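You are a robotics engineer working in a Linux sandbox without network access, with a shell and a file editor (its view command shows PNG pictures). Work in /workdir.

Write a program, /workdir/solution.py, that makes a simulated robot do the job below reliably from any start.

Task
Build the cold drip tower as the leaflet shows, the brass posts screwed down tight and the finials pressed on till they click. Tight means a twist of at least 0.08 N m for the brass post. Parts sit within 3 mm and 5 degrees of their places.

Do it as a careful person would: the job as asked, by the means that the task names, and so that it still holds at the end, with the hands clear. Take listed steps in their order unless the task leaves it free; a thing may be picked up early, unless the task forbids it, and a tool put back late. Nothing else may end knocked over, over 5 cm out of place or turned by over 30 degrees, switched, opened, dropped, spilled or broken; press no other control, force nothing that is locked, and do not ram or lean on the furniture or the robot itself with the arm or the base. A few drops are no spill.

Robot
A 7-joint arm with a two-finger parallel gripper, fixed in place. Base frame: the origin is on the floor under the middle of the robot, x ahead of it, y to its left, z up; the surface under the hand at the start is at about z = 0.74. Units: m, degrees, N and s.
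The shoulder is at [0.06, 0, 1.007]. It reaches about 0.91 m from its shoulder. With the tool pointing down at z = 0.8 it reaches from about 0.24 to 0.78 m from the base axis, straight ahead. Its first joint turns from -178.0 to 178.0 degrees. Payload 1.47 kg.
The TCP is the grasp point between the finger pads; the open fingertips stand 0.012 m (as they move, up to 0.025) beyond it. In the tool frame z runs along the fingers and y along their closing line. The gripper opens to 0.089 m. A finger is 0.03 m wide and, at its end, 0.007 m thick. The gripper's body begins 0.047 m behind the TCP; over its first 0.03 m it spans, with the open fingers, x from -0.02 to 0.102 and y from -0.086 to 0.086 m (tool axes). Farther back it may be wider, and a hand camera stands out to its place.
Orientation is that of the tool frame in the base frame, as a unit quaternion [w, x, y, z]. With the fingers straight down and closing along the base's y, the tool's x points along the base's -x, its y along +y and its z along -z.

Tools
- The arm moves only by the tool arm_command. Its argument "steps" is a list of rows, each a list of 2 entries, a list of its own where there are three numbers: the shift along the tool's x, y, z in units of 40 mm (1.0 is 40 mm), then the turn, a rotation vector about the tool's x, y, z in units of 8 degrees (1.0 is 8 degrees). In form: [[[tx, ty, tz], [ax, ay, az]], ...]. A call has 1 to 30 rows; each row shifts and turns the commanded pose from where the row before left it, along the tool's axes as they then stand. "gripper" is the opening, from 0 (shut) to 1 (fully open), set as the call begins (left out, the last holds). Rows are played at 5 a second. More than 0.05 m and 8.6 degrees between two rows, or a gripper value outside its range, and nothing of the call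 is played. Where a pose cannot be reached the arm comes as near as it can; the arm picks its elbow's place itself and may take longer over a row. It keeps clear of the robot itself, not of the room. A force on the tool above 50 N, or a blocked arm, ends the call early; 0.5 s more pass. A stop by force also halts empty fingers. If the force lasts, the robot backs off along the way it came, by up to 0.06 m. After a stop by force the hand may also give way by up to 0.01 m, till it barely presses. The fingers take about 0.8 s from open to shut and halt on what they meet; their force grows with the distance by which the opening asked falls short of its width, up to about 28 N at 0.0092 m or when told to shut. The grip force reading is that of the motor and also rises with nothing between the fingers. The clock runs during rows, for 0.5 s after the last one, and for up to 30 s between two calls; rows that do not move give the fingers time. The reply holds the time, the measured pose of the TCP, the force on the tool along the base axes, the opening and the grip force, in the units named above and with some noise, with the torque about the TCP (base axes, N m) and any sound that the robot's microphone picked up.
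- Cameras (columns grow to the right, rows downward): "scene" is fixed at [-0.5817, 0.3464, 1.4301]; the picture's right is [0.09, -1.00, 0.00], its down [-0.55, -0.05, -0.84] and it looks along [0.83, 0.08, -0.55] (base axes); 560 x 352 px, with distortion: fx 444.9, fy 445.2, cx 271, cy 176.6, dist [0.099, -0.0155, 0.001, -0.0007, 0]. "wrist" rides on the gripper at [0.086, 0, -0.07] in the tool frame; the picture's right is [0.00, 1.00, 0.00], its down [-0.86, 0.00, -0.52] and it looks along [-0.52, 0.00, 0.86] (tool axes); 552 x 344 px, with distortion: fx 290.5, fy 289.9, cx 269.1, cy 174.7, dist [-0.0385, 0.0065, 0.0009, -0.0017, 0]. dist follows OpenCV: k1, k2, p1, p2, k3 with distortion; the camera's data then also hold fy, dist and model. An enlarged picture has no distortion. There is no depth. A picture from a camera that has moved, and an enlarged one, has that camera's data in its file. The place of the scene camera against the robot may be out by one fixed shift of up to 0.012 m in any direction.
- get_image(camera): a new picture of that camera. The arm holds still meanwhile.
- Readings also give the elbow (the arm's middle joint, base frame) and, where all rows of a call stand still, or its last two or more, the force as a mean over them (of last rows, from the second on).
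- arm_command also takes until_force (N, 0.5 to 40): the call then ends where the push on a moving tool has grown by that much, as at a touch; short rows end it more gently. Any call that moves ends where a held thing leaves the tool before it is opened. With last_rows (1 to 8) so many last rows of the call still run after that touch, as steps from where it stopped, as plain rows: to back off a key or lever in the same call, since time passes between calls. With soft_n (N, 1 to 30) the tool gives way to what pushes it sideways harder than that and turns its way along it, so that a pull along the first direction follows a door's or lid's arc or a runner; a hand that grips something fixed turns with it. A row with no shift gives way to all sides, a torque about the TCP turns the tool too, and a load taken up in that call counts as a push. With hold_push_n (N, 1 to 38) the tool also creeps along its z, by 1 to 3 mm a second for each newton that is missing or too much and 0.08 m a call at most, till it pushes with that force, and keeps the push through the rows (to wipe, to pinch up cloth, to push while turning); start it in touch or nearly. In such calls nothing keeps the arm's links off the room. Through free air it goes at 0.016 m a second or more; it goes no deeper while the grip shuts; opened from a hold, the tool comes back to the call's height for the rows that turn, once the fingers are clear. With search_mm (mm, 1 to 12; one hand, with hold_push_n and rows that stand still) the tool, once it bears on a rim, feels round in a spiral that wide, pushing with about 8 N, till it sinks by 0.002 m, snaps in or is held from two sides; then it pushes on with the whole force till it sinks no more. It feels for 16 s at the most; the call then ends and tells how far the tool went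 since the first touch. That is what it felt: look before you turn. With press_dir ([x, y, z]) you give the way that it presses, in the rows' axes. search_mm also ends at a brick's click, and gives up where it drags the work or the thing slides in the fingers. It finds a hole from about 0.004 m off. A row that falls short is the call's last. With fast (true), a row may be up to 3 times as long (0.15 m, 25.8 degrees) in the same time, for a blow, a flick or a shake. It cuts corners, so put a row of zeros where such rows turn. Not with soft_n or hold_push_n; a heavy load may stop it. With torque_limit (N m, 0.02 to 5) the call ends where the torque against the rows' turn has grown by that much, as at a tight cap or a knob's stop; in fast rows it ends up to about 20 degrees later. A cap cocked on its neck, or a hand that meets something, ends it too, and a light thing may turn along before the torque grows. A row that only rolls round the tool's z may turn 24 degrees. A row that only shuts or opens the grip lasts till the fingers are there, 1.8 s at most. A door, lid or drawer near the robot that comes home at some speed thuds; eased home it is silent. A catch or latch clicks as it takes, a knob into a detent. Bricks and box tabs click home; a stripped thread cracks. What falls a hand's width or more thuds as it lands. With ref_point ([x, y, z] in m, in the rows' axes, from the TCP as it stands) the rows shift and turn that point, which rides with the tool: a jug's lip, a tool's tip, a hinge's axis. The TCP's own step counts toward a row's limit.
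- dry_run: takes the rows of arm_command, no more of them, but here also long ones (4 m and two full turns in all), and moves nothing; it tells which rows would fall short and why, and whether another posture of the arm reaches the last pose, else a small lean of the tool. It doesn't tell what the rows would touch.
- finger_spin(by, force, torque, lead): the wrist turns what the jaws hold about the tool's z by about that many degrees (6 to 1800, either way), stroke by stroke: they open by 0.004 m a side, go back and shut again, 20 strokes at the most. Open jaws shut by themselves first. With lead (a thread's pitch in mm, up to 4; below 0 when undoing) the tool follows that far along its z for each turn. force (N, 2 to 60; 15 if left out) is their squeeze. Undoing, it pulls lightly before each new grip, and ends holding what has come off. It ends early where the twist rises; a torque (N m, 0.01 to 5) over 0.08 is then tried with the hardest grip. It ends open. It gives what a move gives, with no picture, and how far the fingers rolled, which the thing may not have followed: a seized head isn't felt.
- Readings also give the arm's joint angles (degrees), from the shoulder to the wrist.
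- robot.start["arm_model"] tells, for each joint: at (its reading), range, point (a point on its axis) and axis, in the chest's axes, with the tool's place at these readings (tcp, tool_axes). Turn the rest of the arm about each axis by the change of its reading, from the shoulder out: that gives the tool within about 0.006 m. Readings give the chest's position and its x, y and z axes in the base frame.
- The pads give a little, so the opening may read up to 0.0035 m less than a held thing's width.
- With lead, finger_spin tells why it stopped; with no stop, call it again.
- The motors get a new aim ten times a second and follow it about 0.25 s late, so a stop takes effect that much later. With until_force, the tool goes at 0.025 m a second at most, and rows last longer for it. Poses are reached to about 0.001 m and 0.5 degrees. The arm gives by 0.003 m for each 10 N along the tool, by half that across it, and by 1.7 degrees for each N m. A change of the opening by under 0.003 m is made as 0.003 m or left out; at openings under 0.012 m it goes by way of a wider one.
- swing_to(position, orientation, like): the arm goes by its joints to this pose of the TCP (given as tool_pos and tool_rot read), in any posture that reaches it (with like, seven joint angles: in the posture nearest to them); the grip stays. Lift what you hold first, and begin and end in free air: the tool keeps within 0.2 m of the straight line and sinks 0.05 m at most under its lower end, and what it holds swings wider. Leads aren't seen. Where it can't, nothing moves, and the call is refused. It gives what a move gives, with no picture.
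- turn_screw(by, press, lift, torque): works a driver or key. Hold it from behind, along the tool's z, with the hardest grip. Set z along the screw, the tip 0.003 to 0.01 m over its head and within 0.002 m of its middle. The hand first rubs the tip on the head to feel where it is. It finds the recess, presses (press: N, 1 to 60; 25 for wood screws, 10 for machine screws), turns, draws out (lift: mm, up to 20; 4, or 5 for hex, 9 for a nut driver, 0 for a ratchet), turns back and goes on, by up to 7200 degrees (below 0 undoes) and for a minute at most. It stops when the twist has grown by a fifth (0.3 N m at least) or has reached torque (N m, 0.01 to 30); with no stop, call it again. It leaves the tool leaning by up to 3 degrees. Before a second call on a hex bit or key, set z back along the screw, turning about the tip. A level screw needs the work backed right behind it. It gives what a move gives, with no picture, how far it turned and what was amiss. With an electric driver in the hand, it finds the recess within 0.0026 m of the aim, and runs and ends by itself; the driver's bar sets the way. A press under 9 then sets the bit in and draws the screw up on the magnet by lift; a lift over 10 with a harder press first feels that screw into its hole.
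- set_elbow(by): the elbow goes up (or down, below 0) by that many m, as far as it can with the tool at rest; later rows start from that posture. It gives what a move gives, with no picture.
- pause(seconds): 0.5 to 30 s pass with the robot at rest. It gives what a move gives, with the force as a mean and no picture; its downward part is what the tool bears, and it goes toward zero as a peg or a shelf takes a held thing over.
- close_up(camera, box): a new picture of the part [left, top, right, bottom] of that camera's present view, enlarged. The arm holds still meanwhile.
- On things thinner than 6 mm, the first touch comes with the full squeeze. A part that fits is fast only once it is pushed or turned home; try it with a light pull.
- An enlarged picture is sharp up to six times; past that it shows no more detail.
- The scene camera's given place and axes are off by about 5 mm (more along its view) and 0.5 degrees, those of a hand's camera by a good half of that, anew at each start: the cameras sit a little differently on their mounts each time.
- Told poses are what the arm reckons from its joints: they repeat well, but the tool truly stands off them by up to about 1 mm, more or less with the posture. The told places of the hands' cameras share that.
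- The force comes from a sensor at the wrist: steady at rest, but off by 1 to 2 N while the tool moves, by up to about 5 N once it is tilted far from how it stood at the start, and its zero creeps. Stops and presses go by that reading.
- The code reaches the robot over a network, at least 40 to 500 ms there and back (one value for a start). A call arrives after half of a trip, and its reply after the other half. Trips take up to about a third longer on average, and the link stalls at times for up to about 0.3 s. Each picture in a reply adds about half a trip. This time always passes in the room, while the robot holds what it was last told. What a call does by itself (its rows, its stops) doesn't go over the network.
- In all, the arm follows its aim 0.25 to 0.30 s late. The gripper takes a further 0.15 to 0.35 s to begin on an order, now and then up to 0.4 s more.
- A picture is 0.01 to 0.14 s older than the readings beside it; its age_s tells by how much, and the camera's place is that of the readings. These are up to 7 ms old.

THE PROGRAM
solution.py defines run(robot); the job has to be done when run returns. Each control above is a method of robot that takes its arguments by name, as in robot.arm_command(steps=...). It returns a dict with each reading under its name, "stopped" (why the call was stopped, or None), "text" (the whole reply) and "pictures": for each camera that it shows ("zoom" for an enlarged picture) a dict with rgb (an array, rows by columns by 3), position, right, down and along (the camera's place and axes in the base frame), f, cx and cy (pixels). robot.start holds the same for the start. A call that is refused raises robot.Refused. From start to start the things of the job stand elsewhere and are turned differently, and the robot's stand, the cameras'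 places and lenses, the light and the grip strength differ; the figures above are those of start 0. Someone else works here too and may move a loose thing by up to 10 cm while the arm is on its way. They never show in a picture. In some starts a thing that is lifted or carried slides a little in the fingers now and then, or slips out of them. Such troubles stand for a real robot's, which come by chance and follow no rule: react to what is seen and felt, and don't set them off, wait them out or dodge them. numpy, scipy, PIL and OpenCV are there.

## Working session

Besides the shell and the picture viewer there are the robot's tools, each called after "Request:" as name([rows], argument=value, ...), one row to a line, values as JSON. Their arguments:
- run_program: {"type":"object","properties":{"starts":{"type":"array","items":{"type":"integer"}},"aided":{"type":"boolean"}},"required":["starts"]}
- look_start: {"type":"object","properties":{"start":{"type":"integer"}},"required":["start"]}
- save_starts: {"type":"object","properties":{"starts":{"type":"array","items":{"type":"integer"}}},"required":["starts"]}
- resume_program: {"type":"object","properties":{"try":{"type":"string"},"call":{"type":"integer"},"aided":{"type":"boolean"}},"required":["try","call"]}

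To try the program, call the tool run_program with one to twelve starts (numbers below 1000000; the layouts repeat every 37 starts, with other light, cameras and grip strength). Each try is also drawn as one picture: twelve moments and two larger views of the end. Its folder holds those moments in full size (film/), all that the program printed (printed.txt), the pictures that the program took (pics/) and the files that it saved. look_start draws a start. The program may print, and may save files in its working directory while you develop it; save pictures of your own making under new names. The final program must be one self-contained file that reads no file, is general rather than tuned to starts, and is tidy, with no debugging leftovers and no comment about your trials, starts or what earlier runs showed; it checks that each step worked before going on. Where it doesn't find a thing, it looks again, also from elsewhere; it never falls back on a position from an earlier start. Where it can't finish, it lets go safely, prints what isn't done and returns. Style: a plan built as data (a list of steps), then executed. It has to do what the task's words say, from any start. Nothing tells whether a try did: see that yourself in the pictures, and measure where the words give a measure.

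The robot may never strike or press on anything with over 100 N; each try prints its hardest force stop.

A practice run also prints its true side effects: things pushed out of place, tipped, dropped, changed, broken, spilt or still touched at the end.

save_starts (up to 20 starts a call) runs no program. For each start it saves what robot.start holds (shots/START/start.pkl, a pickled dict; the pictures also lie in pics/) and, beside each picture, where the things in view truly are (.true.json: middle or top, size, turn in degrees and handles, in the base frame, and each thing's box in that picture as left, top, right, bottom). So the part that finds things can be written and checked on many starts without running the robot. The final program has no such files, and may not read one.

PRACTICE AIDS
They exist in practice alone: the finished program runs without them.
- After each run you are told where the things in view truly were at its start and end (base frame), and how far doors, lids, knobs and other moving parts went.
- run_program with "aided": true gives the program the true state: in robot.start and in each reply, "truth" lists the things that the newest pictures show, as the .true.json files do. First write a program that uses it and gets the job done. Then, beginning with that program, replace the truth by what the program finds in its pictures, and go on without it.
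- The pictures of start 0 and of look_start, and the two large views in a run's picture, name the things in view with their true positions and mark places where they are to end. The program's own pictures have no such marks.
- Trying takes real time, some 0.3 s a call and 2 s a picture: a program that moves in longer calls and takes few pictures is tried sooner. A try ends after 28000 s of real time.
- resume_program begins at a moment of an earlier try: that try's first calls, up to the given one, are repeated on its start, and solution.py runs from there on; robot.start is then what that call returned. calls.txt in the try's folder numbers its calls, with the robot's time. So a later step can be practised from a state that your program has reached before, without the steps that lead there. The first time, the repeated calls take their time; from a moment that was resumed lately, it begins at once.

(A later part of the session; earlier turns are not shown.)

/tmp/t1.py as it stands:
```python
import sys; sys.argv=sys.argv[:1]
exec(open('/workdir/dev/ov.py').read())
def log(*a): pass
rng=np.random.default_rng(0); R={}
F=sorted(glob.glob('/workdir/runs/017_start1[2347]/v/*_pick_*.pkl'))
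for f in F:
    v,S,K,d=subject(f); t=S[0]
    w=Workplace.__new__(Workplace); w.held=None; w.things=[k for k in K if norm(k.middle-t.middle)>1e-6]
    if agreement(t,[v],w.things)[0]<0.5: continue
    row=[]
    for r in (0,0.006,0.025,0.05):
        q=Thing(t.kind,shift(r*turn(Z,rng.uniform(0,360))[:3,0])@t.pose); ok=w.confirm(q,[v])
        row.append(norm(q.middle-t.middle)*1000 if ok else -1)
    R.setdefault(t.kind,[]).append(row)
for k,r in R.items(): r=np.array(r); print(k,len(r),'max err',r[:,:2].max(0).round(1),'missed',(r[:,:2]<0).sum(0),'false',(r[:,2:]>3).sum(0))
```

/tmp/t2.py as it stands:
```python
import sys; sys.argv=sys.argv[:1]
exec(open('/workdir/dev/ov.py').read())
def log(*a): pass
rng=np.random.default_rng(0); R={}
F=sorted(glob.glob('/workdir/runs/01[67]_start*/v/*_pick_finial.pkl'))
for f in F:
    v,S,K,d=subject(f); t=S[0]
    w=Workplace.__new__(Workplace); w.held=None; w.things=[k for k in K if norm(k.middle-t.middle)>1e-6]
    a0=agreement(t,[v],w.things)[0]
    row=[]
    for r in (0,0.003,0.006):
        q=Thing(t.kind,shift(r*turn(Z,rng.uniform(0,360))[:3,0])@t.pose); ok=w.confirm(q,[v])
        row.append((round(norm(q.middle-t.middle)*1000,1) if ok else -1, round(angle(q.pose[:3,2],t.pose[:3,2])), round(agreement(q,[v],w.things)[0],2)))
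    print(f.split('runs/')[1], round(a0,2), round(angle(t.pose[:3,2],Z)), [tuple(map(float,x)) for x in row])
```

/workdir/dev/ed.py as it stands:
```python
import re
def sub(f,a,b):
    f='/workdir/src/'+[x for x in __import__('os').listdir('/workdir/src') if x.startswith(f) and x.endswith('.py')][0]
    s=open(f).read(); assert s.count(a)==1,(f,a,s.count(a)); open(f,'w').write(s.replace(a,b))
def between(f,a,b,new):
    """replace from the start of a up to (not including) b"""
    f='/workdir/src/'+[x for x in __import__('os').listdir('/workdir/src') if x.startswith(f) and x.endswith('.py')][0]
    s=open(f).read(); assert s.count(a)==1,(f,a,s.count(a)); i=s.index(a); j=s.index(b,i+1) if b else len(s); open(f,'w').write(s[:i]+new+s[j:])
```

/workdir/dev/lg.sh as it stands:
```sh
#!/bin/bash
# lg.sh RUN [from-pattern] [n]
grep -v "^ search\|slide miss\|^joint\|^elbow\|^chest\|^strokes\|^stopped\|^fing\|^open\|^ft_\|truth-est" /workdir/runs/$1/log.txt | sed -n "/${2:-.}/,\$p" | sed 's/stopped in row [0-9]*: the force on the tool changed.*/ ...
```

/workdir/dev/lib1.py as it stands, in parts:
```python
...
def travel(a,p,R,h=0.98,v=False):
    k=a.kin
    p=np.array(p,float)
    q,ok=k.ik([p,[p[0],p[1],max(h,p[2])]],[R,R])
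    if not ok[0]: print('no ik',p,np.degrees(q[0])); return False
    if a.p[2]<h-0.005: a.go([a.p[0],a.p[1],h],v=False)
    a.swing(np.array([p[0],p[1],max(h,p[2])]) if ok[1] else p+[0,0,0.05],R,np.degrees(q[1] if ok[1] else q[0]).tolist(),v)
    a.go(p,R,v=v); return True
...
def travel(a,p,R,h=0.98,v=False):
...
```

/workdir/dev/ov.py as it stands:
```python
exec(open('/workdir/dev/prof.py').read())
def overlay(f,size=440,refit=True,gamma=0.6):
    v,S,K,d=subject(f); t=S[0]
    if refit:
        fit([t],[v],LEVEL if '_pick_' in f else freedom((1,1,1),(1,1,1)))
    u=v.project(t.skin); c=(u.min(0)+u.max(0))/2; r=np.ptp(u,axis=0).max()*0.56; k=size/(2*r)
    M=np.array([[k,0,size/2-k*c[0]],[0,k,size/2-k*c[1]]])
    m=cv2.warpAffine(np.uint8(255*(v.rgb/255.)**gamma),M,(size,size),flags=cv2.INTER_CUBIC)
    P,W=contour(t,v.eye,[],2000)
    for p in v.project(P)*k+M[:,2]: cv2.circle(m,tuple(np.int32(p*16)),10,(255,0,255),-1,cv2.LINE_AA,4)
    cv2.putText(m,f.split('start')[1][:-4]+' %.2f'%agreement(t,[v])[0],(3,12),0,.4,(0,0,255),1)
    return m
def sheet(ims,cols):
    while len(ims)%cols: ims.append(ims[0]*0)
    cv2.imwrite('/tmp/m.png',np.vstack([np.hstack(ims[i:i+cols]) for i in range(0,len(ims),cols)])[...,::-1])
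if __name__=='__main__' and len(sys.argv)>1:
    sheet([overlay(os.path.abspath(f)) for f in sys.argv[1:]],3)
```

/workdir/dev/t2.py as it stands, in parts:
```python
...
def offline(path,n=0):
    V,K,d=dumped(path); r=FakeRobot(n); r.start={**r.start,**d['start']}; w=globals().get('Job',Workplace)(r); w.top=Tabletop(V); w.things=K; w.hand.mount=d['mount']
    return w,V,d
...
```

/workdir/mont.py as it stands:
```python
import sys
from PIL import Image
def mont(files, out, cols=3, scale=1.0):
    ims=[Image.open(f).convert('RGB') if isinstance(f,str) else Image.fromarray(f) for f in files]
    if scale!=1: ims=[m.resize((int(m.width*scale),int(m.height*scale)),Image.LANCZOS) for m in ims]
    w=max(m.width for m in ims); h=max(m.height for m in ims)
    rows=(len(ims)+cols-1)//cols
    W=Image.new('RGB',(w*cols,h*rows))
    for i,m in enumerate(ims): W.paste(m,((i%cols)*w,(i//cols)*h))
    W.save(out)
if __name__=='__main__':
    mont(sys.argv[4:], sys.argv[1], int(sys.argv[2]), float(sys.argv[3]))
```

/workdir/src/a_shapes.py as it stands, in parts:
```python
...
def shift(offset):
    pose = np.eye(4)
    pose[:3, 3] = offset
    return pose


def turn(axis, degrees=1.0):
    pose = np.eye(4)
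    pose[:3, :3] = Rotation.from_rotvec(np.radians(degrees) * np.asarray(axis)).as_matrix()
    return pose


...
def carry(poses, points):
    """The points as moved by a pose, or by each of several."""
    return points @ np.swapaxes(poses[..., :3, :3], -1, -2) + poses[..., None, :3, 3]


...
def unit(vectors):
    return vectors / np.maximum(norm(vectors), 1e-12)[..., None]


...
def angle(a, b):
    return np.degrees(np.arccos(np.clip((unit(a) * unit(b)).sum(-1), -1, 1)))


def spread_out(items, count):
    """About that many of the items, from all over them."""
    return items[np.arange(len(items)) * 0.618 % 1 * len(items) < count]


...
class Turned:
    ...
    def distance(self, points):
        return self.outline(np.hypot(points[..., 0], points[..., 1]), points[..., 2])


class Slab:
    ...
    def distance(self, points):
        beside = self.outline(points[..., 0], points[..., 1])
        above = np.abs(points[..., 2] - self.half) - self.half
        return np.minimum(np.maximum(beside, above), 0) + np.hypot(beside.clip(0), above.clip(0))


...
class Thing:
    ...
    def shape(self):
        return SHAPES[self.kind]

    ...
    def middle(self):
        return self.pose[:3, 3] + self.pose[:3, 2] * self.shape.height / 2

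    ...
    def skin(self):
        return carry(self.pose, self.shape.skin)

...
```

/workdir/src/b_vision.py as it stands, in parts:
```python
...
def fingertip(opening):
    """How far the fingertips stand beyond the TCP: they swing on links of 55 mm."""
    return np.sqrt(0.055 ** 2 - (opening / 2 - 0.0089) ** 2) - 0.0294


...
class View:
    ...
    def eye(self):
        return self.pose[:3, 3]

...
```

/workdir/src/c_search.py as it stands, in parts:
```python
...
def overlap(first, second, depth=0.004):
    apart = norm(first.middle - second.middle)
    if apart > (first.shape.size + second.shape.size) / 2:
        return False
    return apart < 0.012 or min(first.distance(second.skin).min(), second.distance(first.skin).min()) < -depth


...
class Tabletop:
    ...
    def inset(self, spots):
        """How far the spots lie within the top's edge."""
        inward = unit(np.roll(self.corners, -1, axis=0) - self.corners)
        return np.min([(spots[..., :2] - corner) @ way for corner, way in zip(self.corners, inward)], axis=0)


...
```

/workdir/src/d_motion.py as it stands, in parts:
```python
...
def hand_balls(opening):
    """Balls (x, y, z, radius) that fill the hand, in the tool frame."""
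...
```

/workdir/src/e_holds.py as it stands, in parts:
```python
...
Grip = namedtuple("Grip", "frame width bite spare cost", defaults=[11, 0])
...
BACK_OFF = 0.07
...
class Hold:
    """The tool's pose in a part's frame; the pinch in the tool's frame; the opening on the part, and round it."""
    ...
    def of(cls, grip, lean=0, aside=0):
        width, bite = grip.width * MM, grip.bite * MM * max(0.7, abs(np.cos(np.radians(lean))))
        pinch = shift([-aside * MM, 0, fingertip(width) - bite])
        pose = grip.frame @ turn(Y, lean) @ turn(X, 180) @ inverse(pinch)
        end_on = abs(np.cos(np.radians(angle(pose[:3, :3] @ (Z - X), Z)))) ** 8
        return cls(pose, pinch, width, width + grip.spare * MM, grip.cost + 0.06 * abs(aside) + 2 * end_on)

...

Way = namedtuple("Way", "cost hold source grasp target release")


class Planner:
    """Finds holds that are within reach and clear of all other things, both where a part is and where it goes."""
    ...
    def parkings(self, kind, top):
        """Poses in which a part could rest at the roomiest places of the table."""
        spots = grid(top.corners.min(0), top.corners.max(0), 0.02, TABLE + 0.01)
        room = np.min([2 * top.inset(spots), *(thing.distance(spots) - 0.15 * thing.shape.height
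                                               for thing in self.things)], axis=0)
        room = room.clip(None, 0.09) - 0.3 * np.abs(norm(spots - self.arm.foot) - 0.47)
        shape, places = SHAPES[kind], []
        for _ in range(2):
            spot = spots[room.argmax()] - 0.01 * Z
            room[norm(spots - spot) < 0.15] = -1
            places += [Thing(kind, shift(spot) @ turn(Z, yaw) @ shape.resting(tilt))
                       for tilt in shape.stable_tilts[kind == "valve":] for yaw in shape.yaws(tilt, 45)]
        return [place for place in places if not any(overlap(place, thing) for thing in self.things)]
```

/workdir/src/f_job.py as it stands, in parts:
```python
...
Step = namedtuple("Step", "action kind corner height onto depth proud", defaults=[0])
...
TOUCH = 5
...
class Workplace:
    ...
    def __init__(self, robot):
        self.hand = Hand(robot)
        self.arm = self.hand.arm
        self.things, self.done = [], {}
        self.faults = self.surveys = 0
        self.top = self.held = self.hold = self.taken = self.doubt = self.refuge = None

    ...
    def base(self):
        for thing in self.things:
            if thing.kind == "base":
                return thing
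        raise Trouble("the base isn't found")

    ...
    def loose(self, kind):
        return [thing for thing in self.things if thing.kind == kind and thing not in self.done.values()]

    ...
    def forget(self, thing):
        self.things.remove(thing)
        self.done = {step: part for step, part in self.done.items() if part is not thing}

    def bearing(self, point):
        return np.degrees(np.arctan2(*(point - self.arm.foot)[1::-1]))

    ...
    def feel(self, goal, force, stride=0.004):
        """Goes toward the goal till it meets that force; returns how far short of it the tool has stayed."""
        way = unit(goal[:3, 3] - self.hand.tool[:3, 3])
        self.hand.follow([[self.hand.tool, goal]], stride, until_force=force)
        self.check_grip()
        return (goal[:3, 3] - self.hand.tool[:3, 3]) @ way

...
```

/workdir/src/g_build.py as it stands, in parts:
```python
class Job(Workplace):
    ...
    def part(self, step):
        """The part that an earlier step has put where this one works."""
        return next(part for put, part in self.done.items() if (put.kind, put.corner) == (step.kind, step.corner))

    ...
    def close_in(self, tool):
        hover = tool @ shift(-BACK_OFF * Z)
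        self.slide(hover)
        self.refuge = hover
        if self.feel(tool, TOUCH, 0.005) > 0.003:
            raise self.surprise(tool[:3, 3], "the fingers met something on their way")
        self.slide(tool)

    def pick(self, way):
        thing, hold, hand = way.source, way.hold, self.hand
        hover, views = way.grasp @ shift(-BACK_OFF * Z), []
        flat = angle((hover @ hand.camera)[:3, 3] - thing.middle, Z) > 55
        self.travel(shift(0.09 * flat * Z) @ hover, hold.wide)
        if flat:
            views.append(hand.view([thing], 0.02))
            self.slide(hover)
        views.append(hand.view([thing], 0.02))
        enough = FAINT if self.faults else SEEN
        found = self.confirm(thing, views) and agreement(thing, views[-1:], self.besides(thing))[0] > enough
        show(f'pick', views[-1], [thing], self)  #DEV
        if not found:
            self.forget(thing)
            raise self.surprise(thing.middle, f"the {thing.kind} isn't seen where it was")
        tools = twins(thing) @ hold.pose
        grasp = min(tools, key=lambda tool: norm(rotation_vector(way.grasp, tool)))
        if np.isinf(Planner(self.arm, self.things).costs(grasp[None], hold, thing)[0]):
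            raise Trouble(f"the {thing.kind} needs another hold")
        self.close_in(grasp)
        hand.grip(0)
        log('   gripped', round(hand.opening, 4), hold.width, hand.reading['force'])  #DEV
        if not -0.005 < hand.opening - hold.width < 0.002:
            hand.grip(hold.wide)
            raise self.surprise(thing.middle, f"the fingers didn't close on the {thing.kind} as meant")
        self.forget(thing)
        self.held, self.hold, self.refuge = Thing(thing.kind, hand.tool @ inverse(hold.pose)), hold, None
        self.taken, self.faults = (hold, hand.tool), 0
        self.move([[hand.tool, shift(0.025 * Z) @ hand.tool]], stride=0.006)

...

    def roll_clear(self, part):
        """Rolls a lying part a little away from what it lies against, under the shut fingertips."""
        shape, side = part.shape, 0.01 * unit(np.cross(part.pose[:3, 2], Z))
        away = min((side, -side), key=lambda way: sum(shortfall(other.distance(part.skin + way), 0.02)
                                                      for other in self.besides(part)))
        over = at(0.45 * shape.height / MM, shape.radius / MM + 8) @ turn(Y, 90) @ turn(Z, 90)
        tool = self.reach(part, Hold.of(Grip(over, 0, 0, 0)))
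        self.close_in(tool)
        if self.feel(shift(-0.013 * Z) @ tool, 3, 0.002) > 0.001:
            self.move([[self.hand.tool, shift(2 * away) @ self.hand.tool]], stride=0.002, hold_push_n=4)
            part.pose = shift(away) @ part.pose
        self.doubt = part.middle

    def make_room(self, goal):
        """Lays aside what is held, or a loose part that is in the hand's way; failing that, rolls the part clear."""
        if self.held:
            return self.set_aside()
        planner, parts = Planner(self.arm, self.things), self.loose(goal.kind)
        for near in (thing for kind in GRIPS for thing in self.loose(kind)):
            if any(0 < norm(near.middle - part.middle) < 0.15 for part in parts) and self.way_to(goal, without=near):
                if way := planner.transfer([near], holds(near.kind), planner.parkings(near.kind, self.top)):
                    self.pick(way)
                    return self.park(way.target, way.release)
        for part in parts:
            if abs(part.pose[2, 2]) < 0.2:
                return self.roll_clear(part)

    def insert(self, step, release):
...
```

```bash
cd /workdir; dev/lg.sh 020_start5 "STEP put the finial at corner 1" 110; ls runs/020_start5 runs/020_start5/s | tr '\n' ' '
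```

```text
STEP put the finial at corner 1 t 999.4 real 1094 calls 396
 way 6.63 to goal tilts [8, 75] 0.021
 confirm finial 0.8 [ 0.01 0.76 -0.22]
 gripped 0.0207 0.021 [0.7, 1.0, 0.6]
 carry 5 13.27
 LOST finial [ 0.6 -0.01 0.78] foot 0.026 inset 0.346 from tower 0.142 opening 0.0
TROUBLE the finial slipped out of the fingers
STEP put the finial at corner 1 t 1033.8 real 1121 calls 407
 tower 0.83 [-0.19 -0.12 -0. ] [-0. 0. -0.06]
 confirm leaflet 0.66 [-1.03 -0.46 0. ]
 confirm rack 0.96 [-0.74 -0.05 -0. ]
 confirm lid 0.87 [-1.26 0.22 0. ]
 confirm water cylinder 0.8 [-0.8 0.32 0. ]
 confirm finial 0.72 [-0.89 3.42 0.52]
 built brass post [0.77]
 built flask [0.51]
 built walnut yoke [0.59]
 built spreader [0.32]
 built black post [0.69]
 built black post [0.4]
 built maple yoke [0.73]
 way 6.98 to goal tilts [51, 30] 0.021
 confirm finial 0.81 [ 0.32 0.9 -0.24]
TROUBLE the finial needs another hold
STEP put the finial at corner 1 t 1079.2 real 1160 calls 433
 tower 0.75 [ 0.08 0.1 -0. ] [-0. 0. 0.16]
 confirm leaflet 0.7 [-0.39 0.71 0. ]
 confirm rack 0.96 [ 0.59 0.37 -0. ]
 confirm cup 0.93 [0.04 0.41 0. ]
 confirm water cylinder 0.84 [0.29 0.22 0. ]
 confirm valve 0.82 [0.57 0.34 0. ]
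 confirm finial 0.68 [-0.51 -0.45 0.17]
 confirm finial 0.78 [ 0.13 0.62 -0.91]
 built brass post [0.78]
 built brass post [0.78]
 built walnut yoke [0.59]
 built black post [0.65]
 built black post [0.6]
 built black post [0.58]
 built maple yoke [0.71]
 confirm finial 0.74 [ 0.09 0.46 -0.4 ]
 way 7.29 to goal tilts [38, 45] 0.021
 confirm finial 0.81 [ 0.39 0.34 -0.18]
 gripped 0.0207 0.021 [0.9, 0.7, -0.5]
 carry 5 17.04
 LOST finial [0.52 0.19 0.81] foot 0.058 inset 0.272 from tower 0.235 opening 0.0
TROUBLE the finial slipped out of the fingers
STEP put the finial at corner 1 t 1149.4 real 1218 calls 466
 tower 0.67 [-0.03 -0.11 -0. ] [-0. 0. -0.17]
 confirm rack 0.98 [ 0.45 0.12 -0. ]
 confirm cup 0.93 [ 0.28 -0.17 -0. ]
 confirm water cylinder 0.83 [0.09 0.06 0. ]
 confirm finial 0.76 [ 0.43 -0.33 0.11]
 built brass post [0.92]
 built brass post [0.82]
 built flask [0.54]
 confirm finial 0.75 [ 0.37 -0.52 0.32]
 way 7.94 to goal tilts [41, 45] 0.021
 confirm finial 0.79 [-0.52 0.69 -0.31]
 gripped 0.0204 0.021 [1.0, 0.2, -0.2]
 carry 5 14.39
 in hand 0.81 [-0.12 0.04 0.01] [-0. -0.1 -0. ]
 seat [0.84 0.8 0.74] [-0.14 1.04 0. ]
 touch 0.7 [ 0.36 -0.29 0.74] [-0.2, 0.2, 0.6] F
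 sighting finial 0.81 [-0.15 0.69 2.13] 0.2
STEP press the finial at corner 1 t 1236.0 real 1300 calls 510
 on finial 1.2
 HEARD snap arm_command
 pressed 0.0 [-1.3, 0.8, 24.7]
 sighting finial 0.65 [-0.15 0.57 0.41] 0.5
STEP put the finial at corner 2 t 1262.7 real 1328 calls 522
 way 10.13 to goal tilts [28, 60] 0.021
 confirm finial 0.74 [-3.12 -2.02 0.4 ]
TROUBLE the finial needs another hold
STEP put the finial at corner 2 t 1277.2 real 1342 calls 527
 way 13.71 to goal tilts [24, 105] 0.021
 confirm finial 0.83 [-0.45 -0.46 -0.23]
 gripped 0.0204 0.021 [0.2, 0.0, 0.1]
 carry 5 23.75
 in hand 0.79 [-0.29 0.14 0.16] [-0. 0.6 -0.2]
 seat [0.65 0.64 0.1 ] [ 0.13 -0.06 0. ]
 touch 0.9 [-0.55 -0.2 0.86] [1.3, 1.5, 2.1] F
 sighting finial 0.61 [-0.36 0.06 1.79] 1.0
STEP press the finial at corner 2 t 1322.3 real 1384 calls 545
 on finial 1.2
 HEARD snap arm_command
 pressed -0.1 [-1.3, 0.6, 24.9]
 sighting finial 0.8 [-0.19 0.26 0.67] 0.6
STEP put the finial at corner 3 t 1346.5 real 1411 calls 555
TROUBLE there was no room to take the finial to its place
STEP put the finial at corner 3 t 1371.1 real 1432 calls 560
 tower 0.76 [-0.07 -0.12 -0. ] [0. 0. 0.24]
 confirm leaflet 0.7 [-0.19 -0.45 0. ]
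 confirm rack 0.96 [-0.8 0.17 -0. ]
 confirm cup 0.86 [-0.82 0.39 0. ]
 confirm lid 0.87 [-0.43 0.86 0. ]
 built brass post [0.72]
 built brass post [0.73]
 built walnut yoke [0.63]
 built spreader [0.3]
 built black post [0.85]
 built black post [0.45]
 built maple yoke [0.67]
 confirm finial 0.69 [-3.14 -4.69 -0.54]
 built finial [0.67]
 built finial [0.62]
TROUBLE there was no room to take the finial to its place
STEP put the finial at corner 3 t 1436.3 real 1481 calls 592
 tower 0.76 [ 0.04 0.07 -0. ] [ 0. 0. -0.02]
 confirm leaflet 0.69 [-0.45 0.11 -0. ]
runs/020_start5: again429.pkl again456.pkl again488.pkl again582.pkl again614.pkl again645.pkl again675.pkl again705.pkl again734.pkl again766.pkl again795.pkl again826.pkl calls.txt film film.png log.txt pics printed.txt s solution.py survey.pkl v  runs/020_start5/s: 137.pkl 155.pkl 166.pkl 184.pkl 195.pkl 211.pkl 223.pkl 241.pkl 258.pkl 279.pkl 299.pkl 320.pkl 339.pkl 356.pkl 374.pkl 396.pkl 407.pkl 433.pkl 466.pkl 510.pkl 522.pkl 527.pkl 545.pkl 555.pkl 560.pkl 592.pkl 622.pkl 653.pkl 682.pkl 712.pkl 743.pkl 773.pkl 803.pkl 834.pkl 
```

View /workdir/runs/020_start5/film.png

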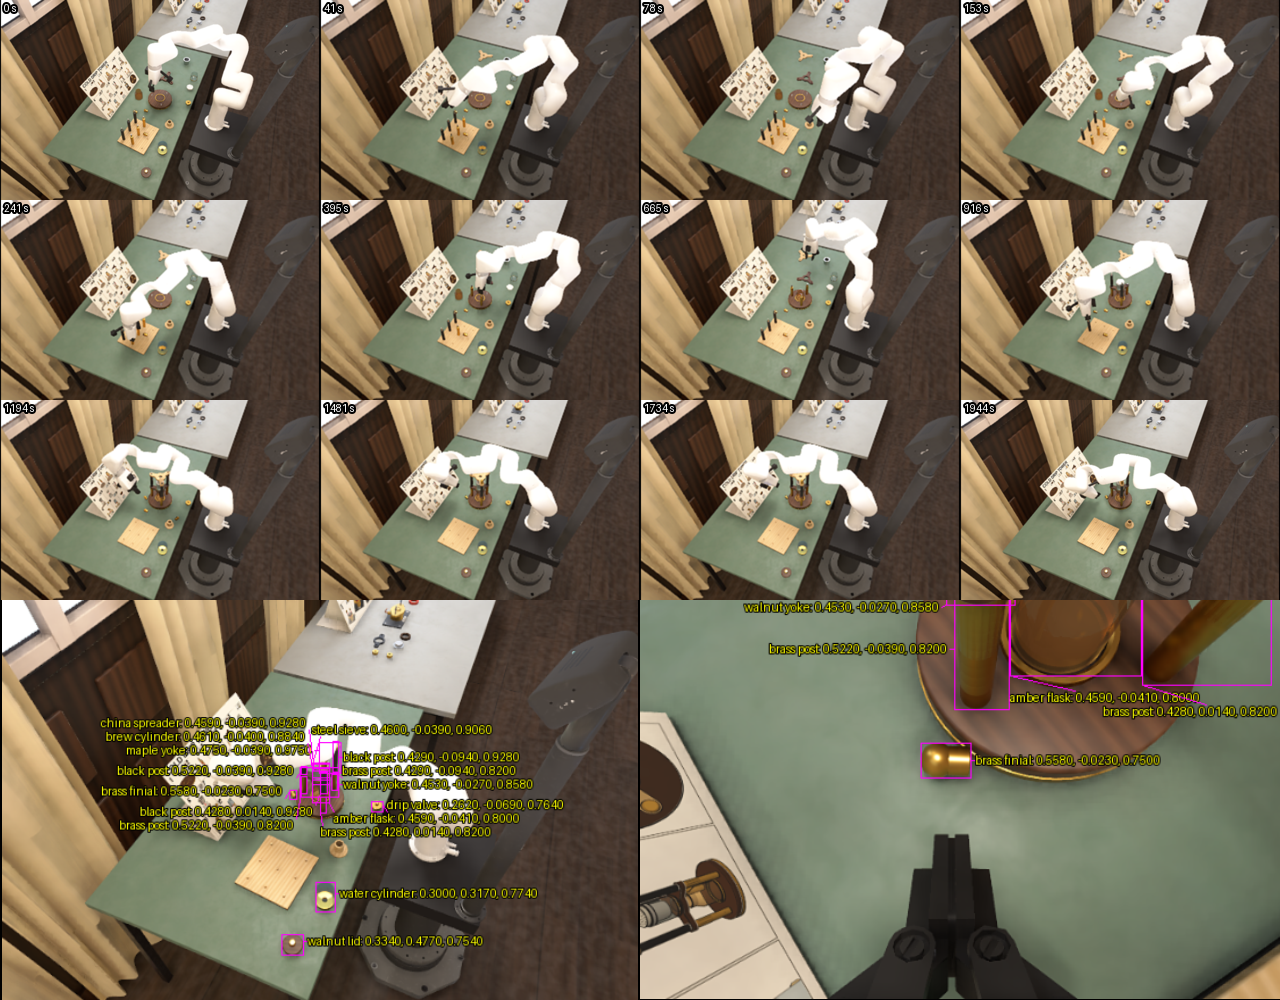

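```bash
cd /workdir && sed -n '556,561p;588,593p;618,623p' runs/020_start5/calls.txt | cut -c1-330; grep "confirm finial" runs/020_start5/log.txt | tail -10; cat dev/prof.py; cat dev/wall_test.py
```

```text
556 1360.2 s arm_command
557 1362.4 s arm_command
558 1366.8 s arm_command
559 1368.2 s arm_command
560 1371.1 s arm_command
561 1373.8 s arm_command
588 1427.2 s arm_command
589 1428.6 s arm_command
590 1430.0 s arm_command
591 1432.7 s arm_command
592 1436.3 s arm_command
593 1439.1 s arm_command
618 1486.4 s arm_command
619 1487.8 s arm_command
620 1492.0 s arm_command
621 1494.8 s arm_command
622 1498.5 s arm_command
623 1501.3 s arm_command
   confirm finial 0.83 [-0.45 -0.46 -0.23]
   confirm finial 0.69 [-3.14 -4.69 -0.54]
   confirm finial 0.71 [-5.88 -8.96  0.25]
   confirm finial 0.71 [-6.06 -8.49  0.13]
   confirm finial 0.71 [-5.95 -8.29 -0.19]
   confirm finial 0.7 [-5.95 -7.95 -0.26]
   confirm finial 0.71 [-5.96 -8.38  0.65]
   confirm finial 0.71 [-5.65 -8.51 -0.59]
   confirm finial 0.71 [-6.19 -8.02  0.3 ]
   confirm finial 0.7 [-6.1  -7.83  0.17]
exec(open('/workdir/dev/t2.py').read())
import glob
def subject(f):
    V,K,d=dumped(f); return V[0],[Thing(k,p) for k,p in d['subject']],K,d
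def unwrap(view,t,R=16,z0=-5,z1=34,k=14):
    """picture laid on the plane through the axis, square to the eye"""
    a=t.pose[:3,2]; o=t.pose[:3,3]; s=unit(np.cross(a,view.eye-o))
    r,z=np.meshgrid(np.arange(-R,R,1/k),np.arange(z1,z0,-1/k))
    m=cv2.remap(view.rgb,np.float32(view.project(o+r[...,None]*MM*s+z[...,None]*MM*a)),None,cv2.INTER_CUBIC)
    for x in range(-R//5*5,R,5):
        for y in range(z0//5*5,z1,5): cv2.circle(m,(int((x+R)*k),int((z1-y)*k)),1,(0,255,0) if x and y else (255,0,0),-1)
    return m
import sys; A2=sys.argv[1:]; sys.argv=sys.argv[:1]
exec(open('/workdir/dev/t2.py').read())
kind,wall,N=A2[0],A2[1],int(A2[2]); rng=np.random.default_rng(0)
w0=offline('017_start16/survey.pkl',0)[0]; sh=SHAPES[kind]; res=[]
for i in range(N):
    w=copy(w0); w.things=[t for t in w0.things if t.kind in('rack','base','leaflet','cup')]; W=w.loose(wall)[0]
    a=rng.uniform(0,360); yaw=rng.uniform(0,360); u=turn(Z,a)[:3,0]
    for r in np.arange(0.25,0,-0.0005):
        t=Thing(kind,shift(np.r_[W.middle[:2],TABLE]+r*u)@turn(Z,yaw)@sh.resting(84.6 if kind=='finial' else 90))
        if W.distance(t.skin).min()<0: break
    if any(overlap(t,o,-0.03) for o in w.things if o is not W): continue
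    w.things.append(t); P=Planner(w.arm,w.things); t0=time.time()
    ok=[h for h in holds(kind) if tilt_cost(twins(t)@h.pose).min()<1 and P.station(t,h)[0]<np.inf]
    e=t.middle+1e-3*np.eye(3); n=unit((W.distance(e)-W.distance(t.middle[None]))*(X+Y))
    print(round(90-min(angle(n,t.pose[:3,2]),angle(-n,t.pose[:3,2]))),dict(Counter(h.width for h in ok)),round(min([P.station(t,h)[0]+h.cost for h in ok],default=-1),1),round(time.time()-t0),end='; ',flush=True)
print()
```

```bash
cd /workdir && grep -H "LOST" runs/01[3-9]*/log.txt runs/02*/log.txt | sed 's/runs.//; s/.log.txt//; s/  */ /g' | cut -c1-140; for r in runs/01[5-7]* runs/020*; do echo -n "$(basename $r):$(tail -1 $r/printed.txt | cut -c1-50) | "; done
```

```text
016_start1: LOST flask [ 0.32 -0.13 0.8 ] foot 0.025 inset 0.126 from tower 0.164 opening 0.0
016_start1: LOST lid [0.3 0.44 0.8 ] foot 0.044 inset 0.104 from tower 0.438 opening 0.0
016_start10: LOST black post [0.35 0.54 0.86] foot 0.057 inset 0.334 from tower 0.297 opening 0.0
016_start8: LOST brew cylinder [ 0.43 -0.17 0.8 ] foot 0.025 inset 0.231 from tower 0.227 opening 0.0147
016_start9: LOST black post [0.25 0.66 0.84] foot 0.039 inset 0.348 from tower 0.312 opening 0.0079
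017_start17: LOST black post [0.33 0.47 0.85] foot 0.045 inset 0.278 from tower 0.241 opening 0.0
017_start17: LOST valve [0.15 0.43 0.83] foot 0.071 inset 0.119 from tower 0.347 opening 0.0
017_start17: LOST lid [0.1 0.56 0.78] foot 0.026 inset 0.163 from tower 0.466 opening 0.0
020_start5: LOST finial [ 0.6 -0.01 0.78] foot 0.026 inset 0.346 from tower 0.142 opening 0.0
020_start5: LOST finial [0.52 0.19 0.81] foot 0.058 inset 0.272 from tower 0.235 opening 0.0
020_start9: LOST finial [0.41 0.27 0.85] foot 0.09 inset 0.187 from tower 0.116 opening 0.0
015_start0:Not done: put the valve; put the water cylinder; p | 015_start11:Not done: put the walnut yoke; put the brew cylind | 015_start3:The tower is built. | 015_start5:Not done: put the sieve; put the spreader; put the | 015_start6:The tower is built. | 015_start7:The tower is built. | 016_start1:The tower is built. | 016_start10:Not done: put the black post at corner 3; put the  | 016_start2:The tower is built. | 016_start4:The tower is built. | 016_start8:The tower is built. | 016_start9:Not done: put the black post at corner 3; put the  | 017_start12:The tower is built. | 017_start13:The tower is built. | 017_start14:The tower is built. | 017_start15:The tower is built. | 017_start16:Not done: put the finial at corner 3; press the fi | 017_start17:The tower is built. | 020_start0:The tower is built. | 020_start16:The tower is built. | 020_start18:The tower is built. | 020_start19:The tower is built. | 020_start5:Not done: put the finial at corner 3; press the fi | 020_start9:The tower is built. | 
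```

```bash
cd /workdir && cat dev/t2.py dev/t1.py | head -70; cat dev/fall_test.py
```

```text
import sys,pickle,time,os,resource
os.environ['OPENBLAS_NUM_THREADS']='1'
sys.path.insert(0,'/workdir')
from mont import mont
for f in sorted(x[:-3] for x in os.listdir('/workdir/src') if x.endswith('.py')): exec(compile(open(f'/workdir/src/{f}.py').read(),f,'exec'))
np.set_printoptions(precision=4, suppress=True, linewidth=200)
NAMES={'amber flask':'flask','steel sieve':'sieve','china spreader':'spreader','drip valve':'valve','walnut lid':'lid','brass finial':'finial','valve holder':'cup','peg board':'rack'}
def mkview(v,M=np.eye(4)):
    T=v['told']
    return View(dict(rgb=cv2.imdecode(v['png'],1),f=v['f'],cx=v['centre'][0],cy=v['centre'][1],position=T[:3,3],right=T[:3,0],down=T[:3,1],along=T[:3,2]),v['tool'],v['opening'],M)
def load(n,M=np.eye(4)):
    d=pickle.load(open(f'/workdir/runs/012_start{n}/data.pkl','rb'))
    return [mkview(v,M) for v in d['views']],[mkview(v,M) for v in d['cal']],list(d['truth'].values())
def draw(view,things,blockers=None,col=(255,0,255),k=1):
    m=cv2.resize(np.uint8(view.rgb),None,fx=k,fy=k,interpolation=cv2.INTER_CUBIC)
    o=cv2.resize(np.uint8(view.open),None,fx=k,fy=k)==0; m[o]=m[o]//2+np.uint8([0,0,60])
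    for t in things:
        P,W=contour(t,view.eye,things if blockers is None else blockers)
        for u in (view.project(P)+.5)*k-.5:
            if np.abs(u).max()<5000: cv2.circle(m,tuple(np.int32(u*16)),8,col,-1,cv2.LINE_AA,4)
    return m
def rss(): return resource.getrusage(resource.RUSAGE_SELF).ru_maxrss//1024
STARTS=[38,2,41,42,45,9,14]
def world(n):
    c=pickle.load(open(f'/workdir/runs/012_start{n}/cal.pkl','rb'))
    V,C,T=load(n,c['M'])
    return V,C,T,[Thing(k,p) for k,p in c['things']]
def crop(view,things,centre,half=0.06,size=300,**k):
    m=draw(view,things,**k); u=view.project(np.array([centre]))[0]; r=int(half/view.pixel_size(np.array(centre)))
    m=cv2.getRectSubPix(m,(2*r,2*r),tuple(map(float,u)))
    return cv2.resize(m,(size,size),interpolation=cv2.INTER_CUBIC)
def seeing(V,p): return [v for v in V if (0<v.project(np.array([p]))[0]).all() and (v.project(np.array([p]))[0]<v.rgb.shape[1::-1]).all()]
class FakeRobot:
    class Refused(Exception): pass
    def __init__(s,n): s.start=pickle.load(open(f'/workdir/shots/{n}/start.pkl','rb'))
def fakeview(h,tool,opening=0):
    c=tool@h.camera; L=h.lens
    return View(dict(rgb=np.zeros_like(L['rgb']),f=L['f'],cx=L['cx'],cy=L['cy'],position=c[:3,3],right=c[:3,0],down=c[:3,1],along=c[:3,2]),tool,opening,np.eye(4))

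def log(*a): print(*a)
def dump(*a,**k): pass
def unpack(d):
    v=View.__new__(View); v.rgb=cv2.imdecode(d['png'],1); v.f,v.centre,v.told,v.pose=d['f'],d['centre'],d['told'],d['pose']; v.fields={}
    v.open=np.unpackbits(d['open'])[:v.rgb.shape[0]*v.rgb.shape[1]].reshape(v.rgb.shape[:2])>0
    return v
def dumped(path):
    d=pickle.load(open(path if path.startswith('/') else '/workdir/runs/'+path,'rb'))
    return [unpack(v) for v in d['views']],[Thing(k,p) for k,p in d['things']],d
def offline(path,n=0):
    V,K,d=dumped(path); r=FakeRobot(n); r.start={**r.start,**d['start']}; w=globals().get('Job',Workplace)(r); w.top=Tabletop(V); w.things=K; w.hand.mount=d['mount']
    return w,V,d
def show(*a,**k): pass
def save(*a,**k): pass
import sys,pickle,time
sys.path.insert(0,'/workdir')
from mont import mont
for f in ('a_shapes','b_vision'): exec(open(f'/workdir/src/{f}.py').read())
np.set_printoptions(precision=4, suppress=True, linewidth=200)
def tool(s):
    T=shift(s['p']); T[:3,:3]=s['R']; return T
def draw(view,things,blockers=None,col=(255,0,255),k=1):
    m=cv2.resize(np.uint8(view.rgb.clip(0,255)),None,fx=k,fy=k,interpolation=cv2.INTER_CUBIC)
    o=cv2.resize(np.uint8(view.open),None,fx=k,fy=k)==0; m[o]=m[o]//2+np.uint8([0,0,60])
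    for t in things:
        P,W=contour(t,view.eye,things if blockers is None else blockers)
        for u in (view.project(P)+.5)*k-.5:
            if np.abs(u).max()<5000: cv2.circle(m,tuple(np.int32(u*16)),8,col,-1,cv2.LINE_AA,4)
    return m
import sys; A2=sys.argv[1:]; sys.argv=sys.argv[:1]
exec(open('/workdir/dev/t2.py').read())
import glob
RUNS=sorted({int(f.split('start')[1].split('/')[0])%37:f for f in sorted(glob.glob('/workdir/runs/01[3-9]_start*/survey.pkl'))}.values())
@cache
def scene(n): return offline(RUNS[n],0)[0]
def trial(n,kind,rng):
    w=copy(scene(n)); w.things=[copy(t) for t in w.things]; w.done={}; n=RUNS[n].split('/')[3]
    steps=[s for s in PLAN if s.action=='put']; mine=[s for s in steps if s.kind==kind]; step=mine[rng.integers(len(mine))]
    for s in steps:
        if not w.loose(s.kind): return None
        src=w.loose(s.kind)[0]; w.things.remove(src)
        if s is step: break
        g=w.goal(s); w.things.append(g); w.done[s]=g
    sh=SHAPES[kind]; others=w.loose(kind)
    for _ in range(200):
        tilt=rng.choice(sh.stable_tilts[1:] or [0]); u=rng.random()**2
        p=src.middle*(1-u)+w.base.middle*u+rng.normal(0,0.04,3); p[2]=TABLE
        for t in w.things:
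            if t.kind in SUPPORTS and t.distance(p[None]+0.006*Z)[0]<0: p[2]=TABLE+SUPPORTS[t.kind]
        t=Thing(kind,shift(p)@turn(Z,rng.uniform(0,360))@sh.resting(tilt))
        if w.top.inset(p)>0.02 and not any(overlap(t,o,0.0005) for o in w.things): break
    else: return None
    w.things.append(t); g=w.goal(step); out=[]; t0=time.time(); first=t
    for _ in range(3):
        P=Planner(w.arm,w.things)
        try: way=P.way([t],holds(kind),g,P.parkings(kind,w.top))
        except Trouble: out.append('FAIL'); break
        out.append(round(way.cost))
        if way.target is g: break
        w.things.remove(t); t=way.target; w.things.append(t)
    else: out.append('LOOP')
    near=min((o.distance(first.skin).min().round(3),o.kind) for o in w.things if o is not t and o is not first and not(o.kind in SUPPORTS and first.pose[2,3]>0 and first.skin[:,2].min()>TABLE+0.005))
    return round(tilt),out,round(time.time()-t0),n,first.middle.round(2).tolist(),near
N=int(A2[0])
for kind in A2[1:] or GRIPS:
    rng=np.random.default_rng(1); R=[r for r in (trial(int(rng.integers(len(RUNS))),kind,rng) for _ in range(N)) if r]
    bad=[r for r in R if isinstance(r[1][-1],str)]
    print(kind,np.round(SHAPES[kind].stable_tilts),f'bad {len(bad)}/{len(R)}','hops',Counter((r[0],len(r[1])) for r in R if r not in bad).most_common(),'tmax',max(r[2] for r in R),flush=True)
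    for r in bad[:6]: print('    ',r[0],r[1],r[3:5],float(r[5][0]),r[5][1],flush=True)
```

```bash
cd /workdir && rm -rf /tmp/src_bak3 && cp -r src /tmp/src_bak3 && python3 - <<'E'
exec(open('dev/ed.py').read())
sub('e','''Way = namedtuple("Way", "cost hold source grasp target release")
''','''def pushers(part, way):
    """Poses of the shut hand just behind a part that is to be pushed that way; a narrow front costs more."""
    frame = shift(np.r_[part.middle[:2], part.skin[:, 2].min() + 0.003]) @ turn(Z, azimuth_of(way))
    leans = [turn(turn(Z, side)[:3, 0], tilt) for tilt in (25, 45, 60) for side in range(0, 360, 45)]
    backs = np.outer(np.arange(part.shape.size / 2 + 0.04, 0, -0.002), -way)
    balls, tools, costs = hand_balls(0), [], []
    for lean, roll, aside in product([np.eye(4), *leans], range(0, 360, 90), (0, -0.01, 0.01)):
        tool = lean @ turn(Z, roll) @ turn(X, 180)
        points = carry(tool, balls[:, :3])
        tips = points[points[:, 2] < points[:, 2].min() + 0.008]
        low, high = tips.min(0), tips.max(0)
        if abs(aside) < (high - low)[1] / 2 - 0.004:
            tool = frame @ shift([-high[0], aside - (low + high)[1] / 2, -low[2]]) @ tool
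            clear = (part.distance(carry(tool, balls[:, :3]) + backs[:, None]) - balls[:, 3]).min(1) > 0.003
            tools.append(shift(backs[clear.argmin() - 1]) @ tool)
            costs.append(40 * abs(aside) - 60 * (high - low)[1])
    return np.array(tools), np.array(costs)


Way = namedtuple("Way", "cost hold source grasp target release")
''')
sub('e','''        return [place for place in places if not any(overlap(place, thing) for thing in self.things)]
''','''        return [place for place in places if not any(overlap(place, thing) for thing in self.things)]

    def escapes(self, part, top):
        """Level shifts that take the part past all other things to more room, each with what it gains."""
        others = [thing for thing in self.things if thing is not part]
        lengths, heights = np.arange(0, 0.13, 0.01), np.array([other.shape.height for other in others])
        for azimuth in azimuth_of(part.pose[:3, 2]) + np.arange(0, 360, 10):
            offsets = np.outer(lengths, turn(Z, azimuth)[:3, 0])
            places = spread_out(part.skin, 60) + offsets[:, None]
            distances = np.dstack([other.distance(places) for other in others])
            nearest = np.column_stack([distances.min(1), top.inset(places).min(1) - 0.05])
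            free = np.minimum.accumulate((nearest > nearest[0].clip(None, 0.005) - 0.002).all(1))
            room = (distances - 0.15 * heights).min(2).clip(None, 0.06).mean(1) - 0.1 * lengths
            gains = (room - room[0]) * free
            for index in {gains.argmax(), gains.argmax() // 2}:
                if gains[index] > 0.003:
                    yield 150 * gains[index], offsets[index]

    def push(self, part, top, tried):
        """The first and last pose of the shut hand for the best push of the part, unlike those tried; or None."""
        hold, options = Hold.of(Grip(np.eye(4), 0, 0, 0)), []
        escapes = [(gain - 3 * sum(angle(offset, way) < 25 for way in tried), offset)
                   for gain, offset in self.escapes(part, top)]
        for gain, offset in sorted(escapes, key=lambda escape: -escape[0]):
            tools, costs = pushers(part, unit(offset))
            for share in (0, 1, 0.5, 0.25, 0.75):
                if (free := np.isfinite(costs)).any():
                    costs[free] += self.costs(shift(share * offset) @ tools[free], hold, part) / 5
            if np.isfinite(costs).any():
                options.append((costs.min() - gain, tools[costs.argmin()], shift(offset) @ tools[costs.argmin()]))
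            if len(options) > 3:
                break
        return min(options, key=lambda option: option[0])[1:] if options else None
''')
sub('a','''def spread_out(items, count):''','''def azimuth_of(vector):
    return np.degrees(np.arctan2(vector[1], vector[0]))


def spread_out(items, count):''')
sub('f',"return np.degrees(np.arctan2(*(point - self.arm.foot)[1::-1]))","return azimuth_of(point - self.arm.foot)")
sub('f',"self.things, self.done = [], {}","self.things, self.done, self.pushes = [], {}, []")
between('g','    def roll_clear(self, part):','    def make_room','''    def push_clear(self, part, first, last):
        """Pushes a part out of a corner with the shut fingertips."""
        self.pushes.append(last[:3, 3] - first[:3, 3])
        self.travel(first @ shift(-BACK_OFF * Z))
        self.close_in(first)
        short = self.feel(last, TOUCH, 0.005)
        log('   pushed clear', part.kind, self.pushes[-1] * 1000, 'short', round(short * 1000), 'tilt', round(angle(first[:3, 2], -Z)))  #DEV
        self.refuge = self.hand.tool @ shift(-BACK_OFF * Z)
        self.forget(part)
        self.doubt = part.middle + self.pushes[-1] - short * unit(self.pushes[-1])

''')
sub('g','failing that, rolls the part clear."""','failing that, pushes the part clear."""')
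sub('g','''            if abs(part.pose[2, 2]) < 0.2:
                return self.roll_clear(part)
''','''            if push := planner.push(part, self.top, self.pushes):
                return self.push_clear(part, *push)
''')
sub('g',"self.taken, self.faults = (hold, hand.tool), 0","self.taken, self.faults, self.pushes = (hold, hand.tool), 0, []")
E
cat > /tmp/p1.py <<'E'
import sys; sys.argv=sys.argv[:1]
exec(open('/workdir/dev/t2.py').read())
for f in ('020_start5/again582.pkl','020_start5/again826.pkl'):
    w,V,d=offline(f,0); w.done={Step(*s):w.things[i] for s,i in d['done']}
    p=w.loose('finial')[0]; print(p.middle-w.base.middle, p.pose[:3,2])
    P=Planner(w.arm,w.things); tried=[]
    for k in range(3):
        t0=time.time(); r=P.push(p,w.top,tried)
        if not r: print('none'); break
        a,b=r; tried.append(b[:3,3]-a[:3,3]); print(tried[-1]*1000,'z',a[:3,2],'y',a[:3,1],'rel',(a[:3,3]+a[:3,2]*fingertip(0)-p.middle)*1000,round(time.time()-t0,1))
E
python3 /tmp/p1.py
```

```text
[ 0.0991  0.0193 -0.0087] [ 0.8498 -0.5246  0.051 ]
[18.2366 88.133   0.    ] z [-0.1433 -0.6924 -0.7071] y [-0.1433 -0.6924  0.7071] rel [  7.2579 -14.2759  -2.2788] 1.1
[-37.6976 113.9249   0.    ] z [ 0.2221 -0.6713 -0.7071] y [ 0.2221 -0.6713  0.7071] rel [13.4234 -8.7344 -2.2788] 1.8
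[  17.342  -118.7403    0.    ] z [-0.4225 -0.567  -0.7071] y [ 0.8658 -0.0216 -0.5   ] rel [-2.9489 21.9326  4.23  ] 2.3
[ 0.0981  0.0177 -0.0083] [ 0.7928 -0.6077  0.0465]
[13.0014 99.1512  0.    ] z [-0.0919 -0.7011 -0.7071] y [-0.0919 -0.7011  0.7071] rel [  8.2888 -13.7031  -2.2999] 1.2
[  26.0333 -117.1421    0.    ] z [-0.3796 -0.5966 -0.7071] y [ 0.865   0.0422 -0.5   ] rel [-4.5549 21.6561  4.209 ] 2.4
[-45.9793 110.8418   0.    ] z [ 0.2709 -0.6531 -0.7071] y [ 0.2709 -0.6531  0.7071] rel [14.0298 -7.7228 -2.2999] 2.4
```

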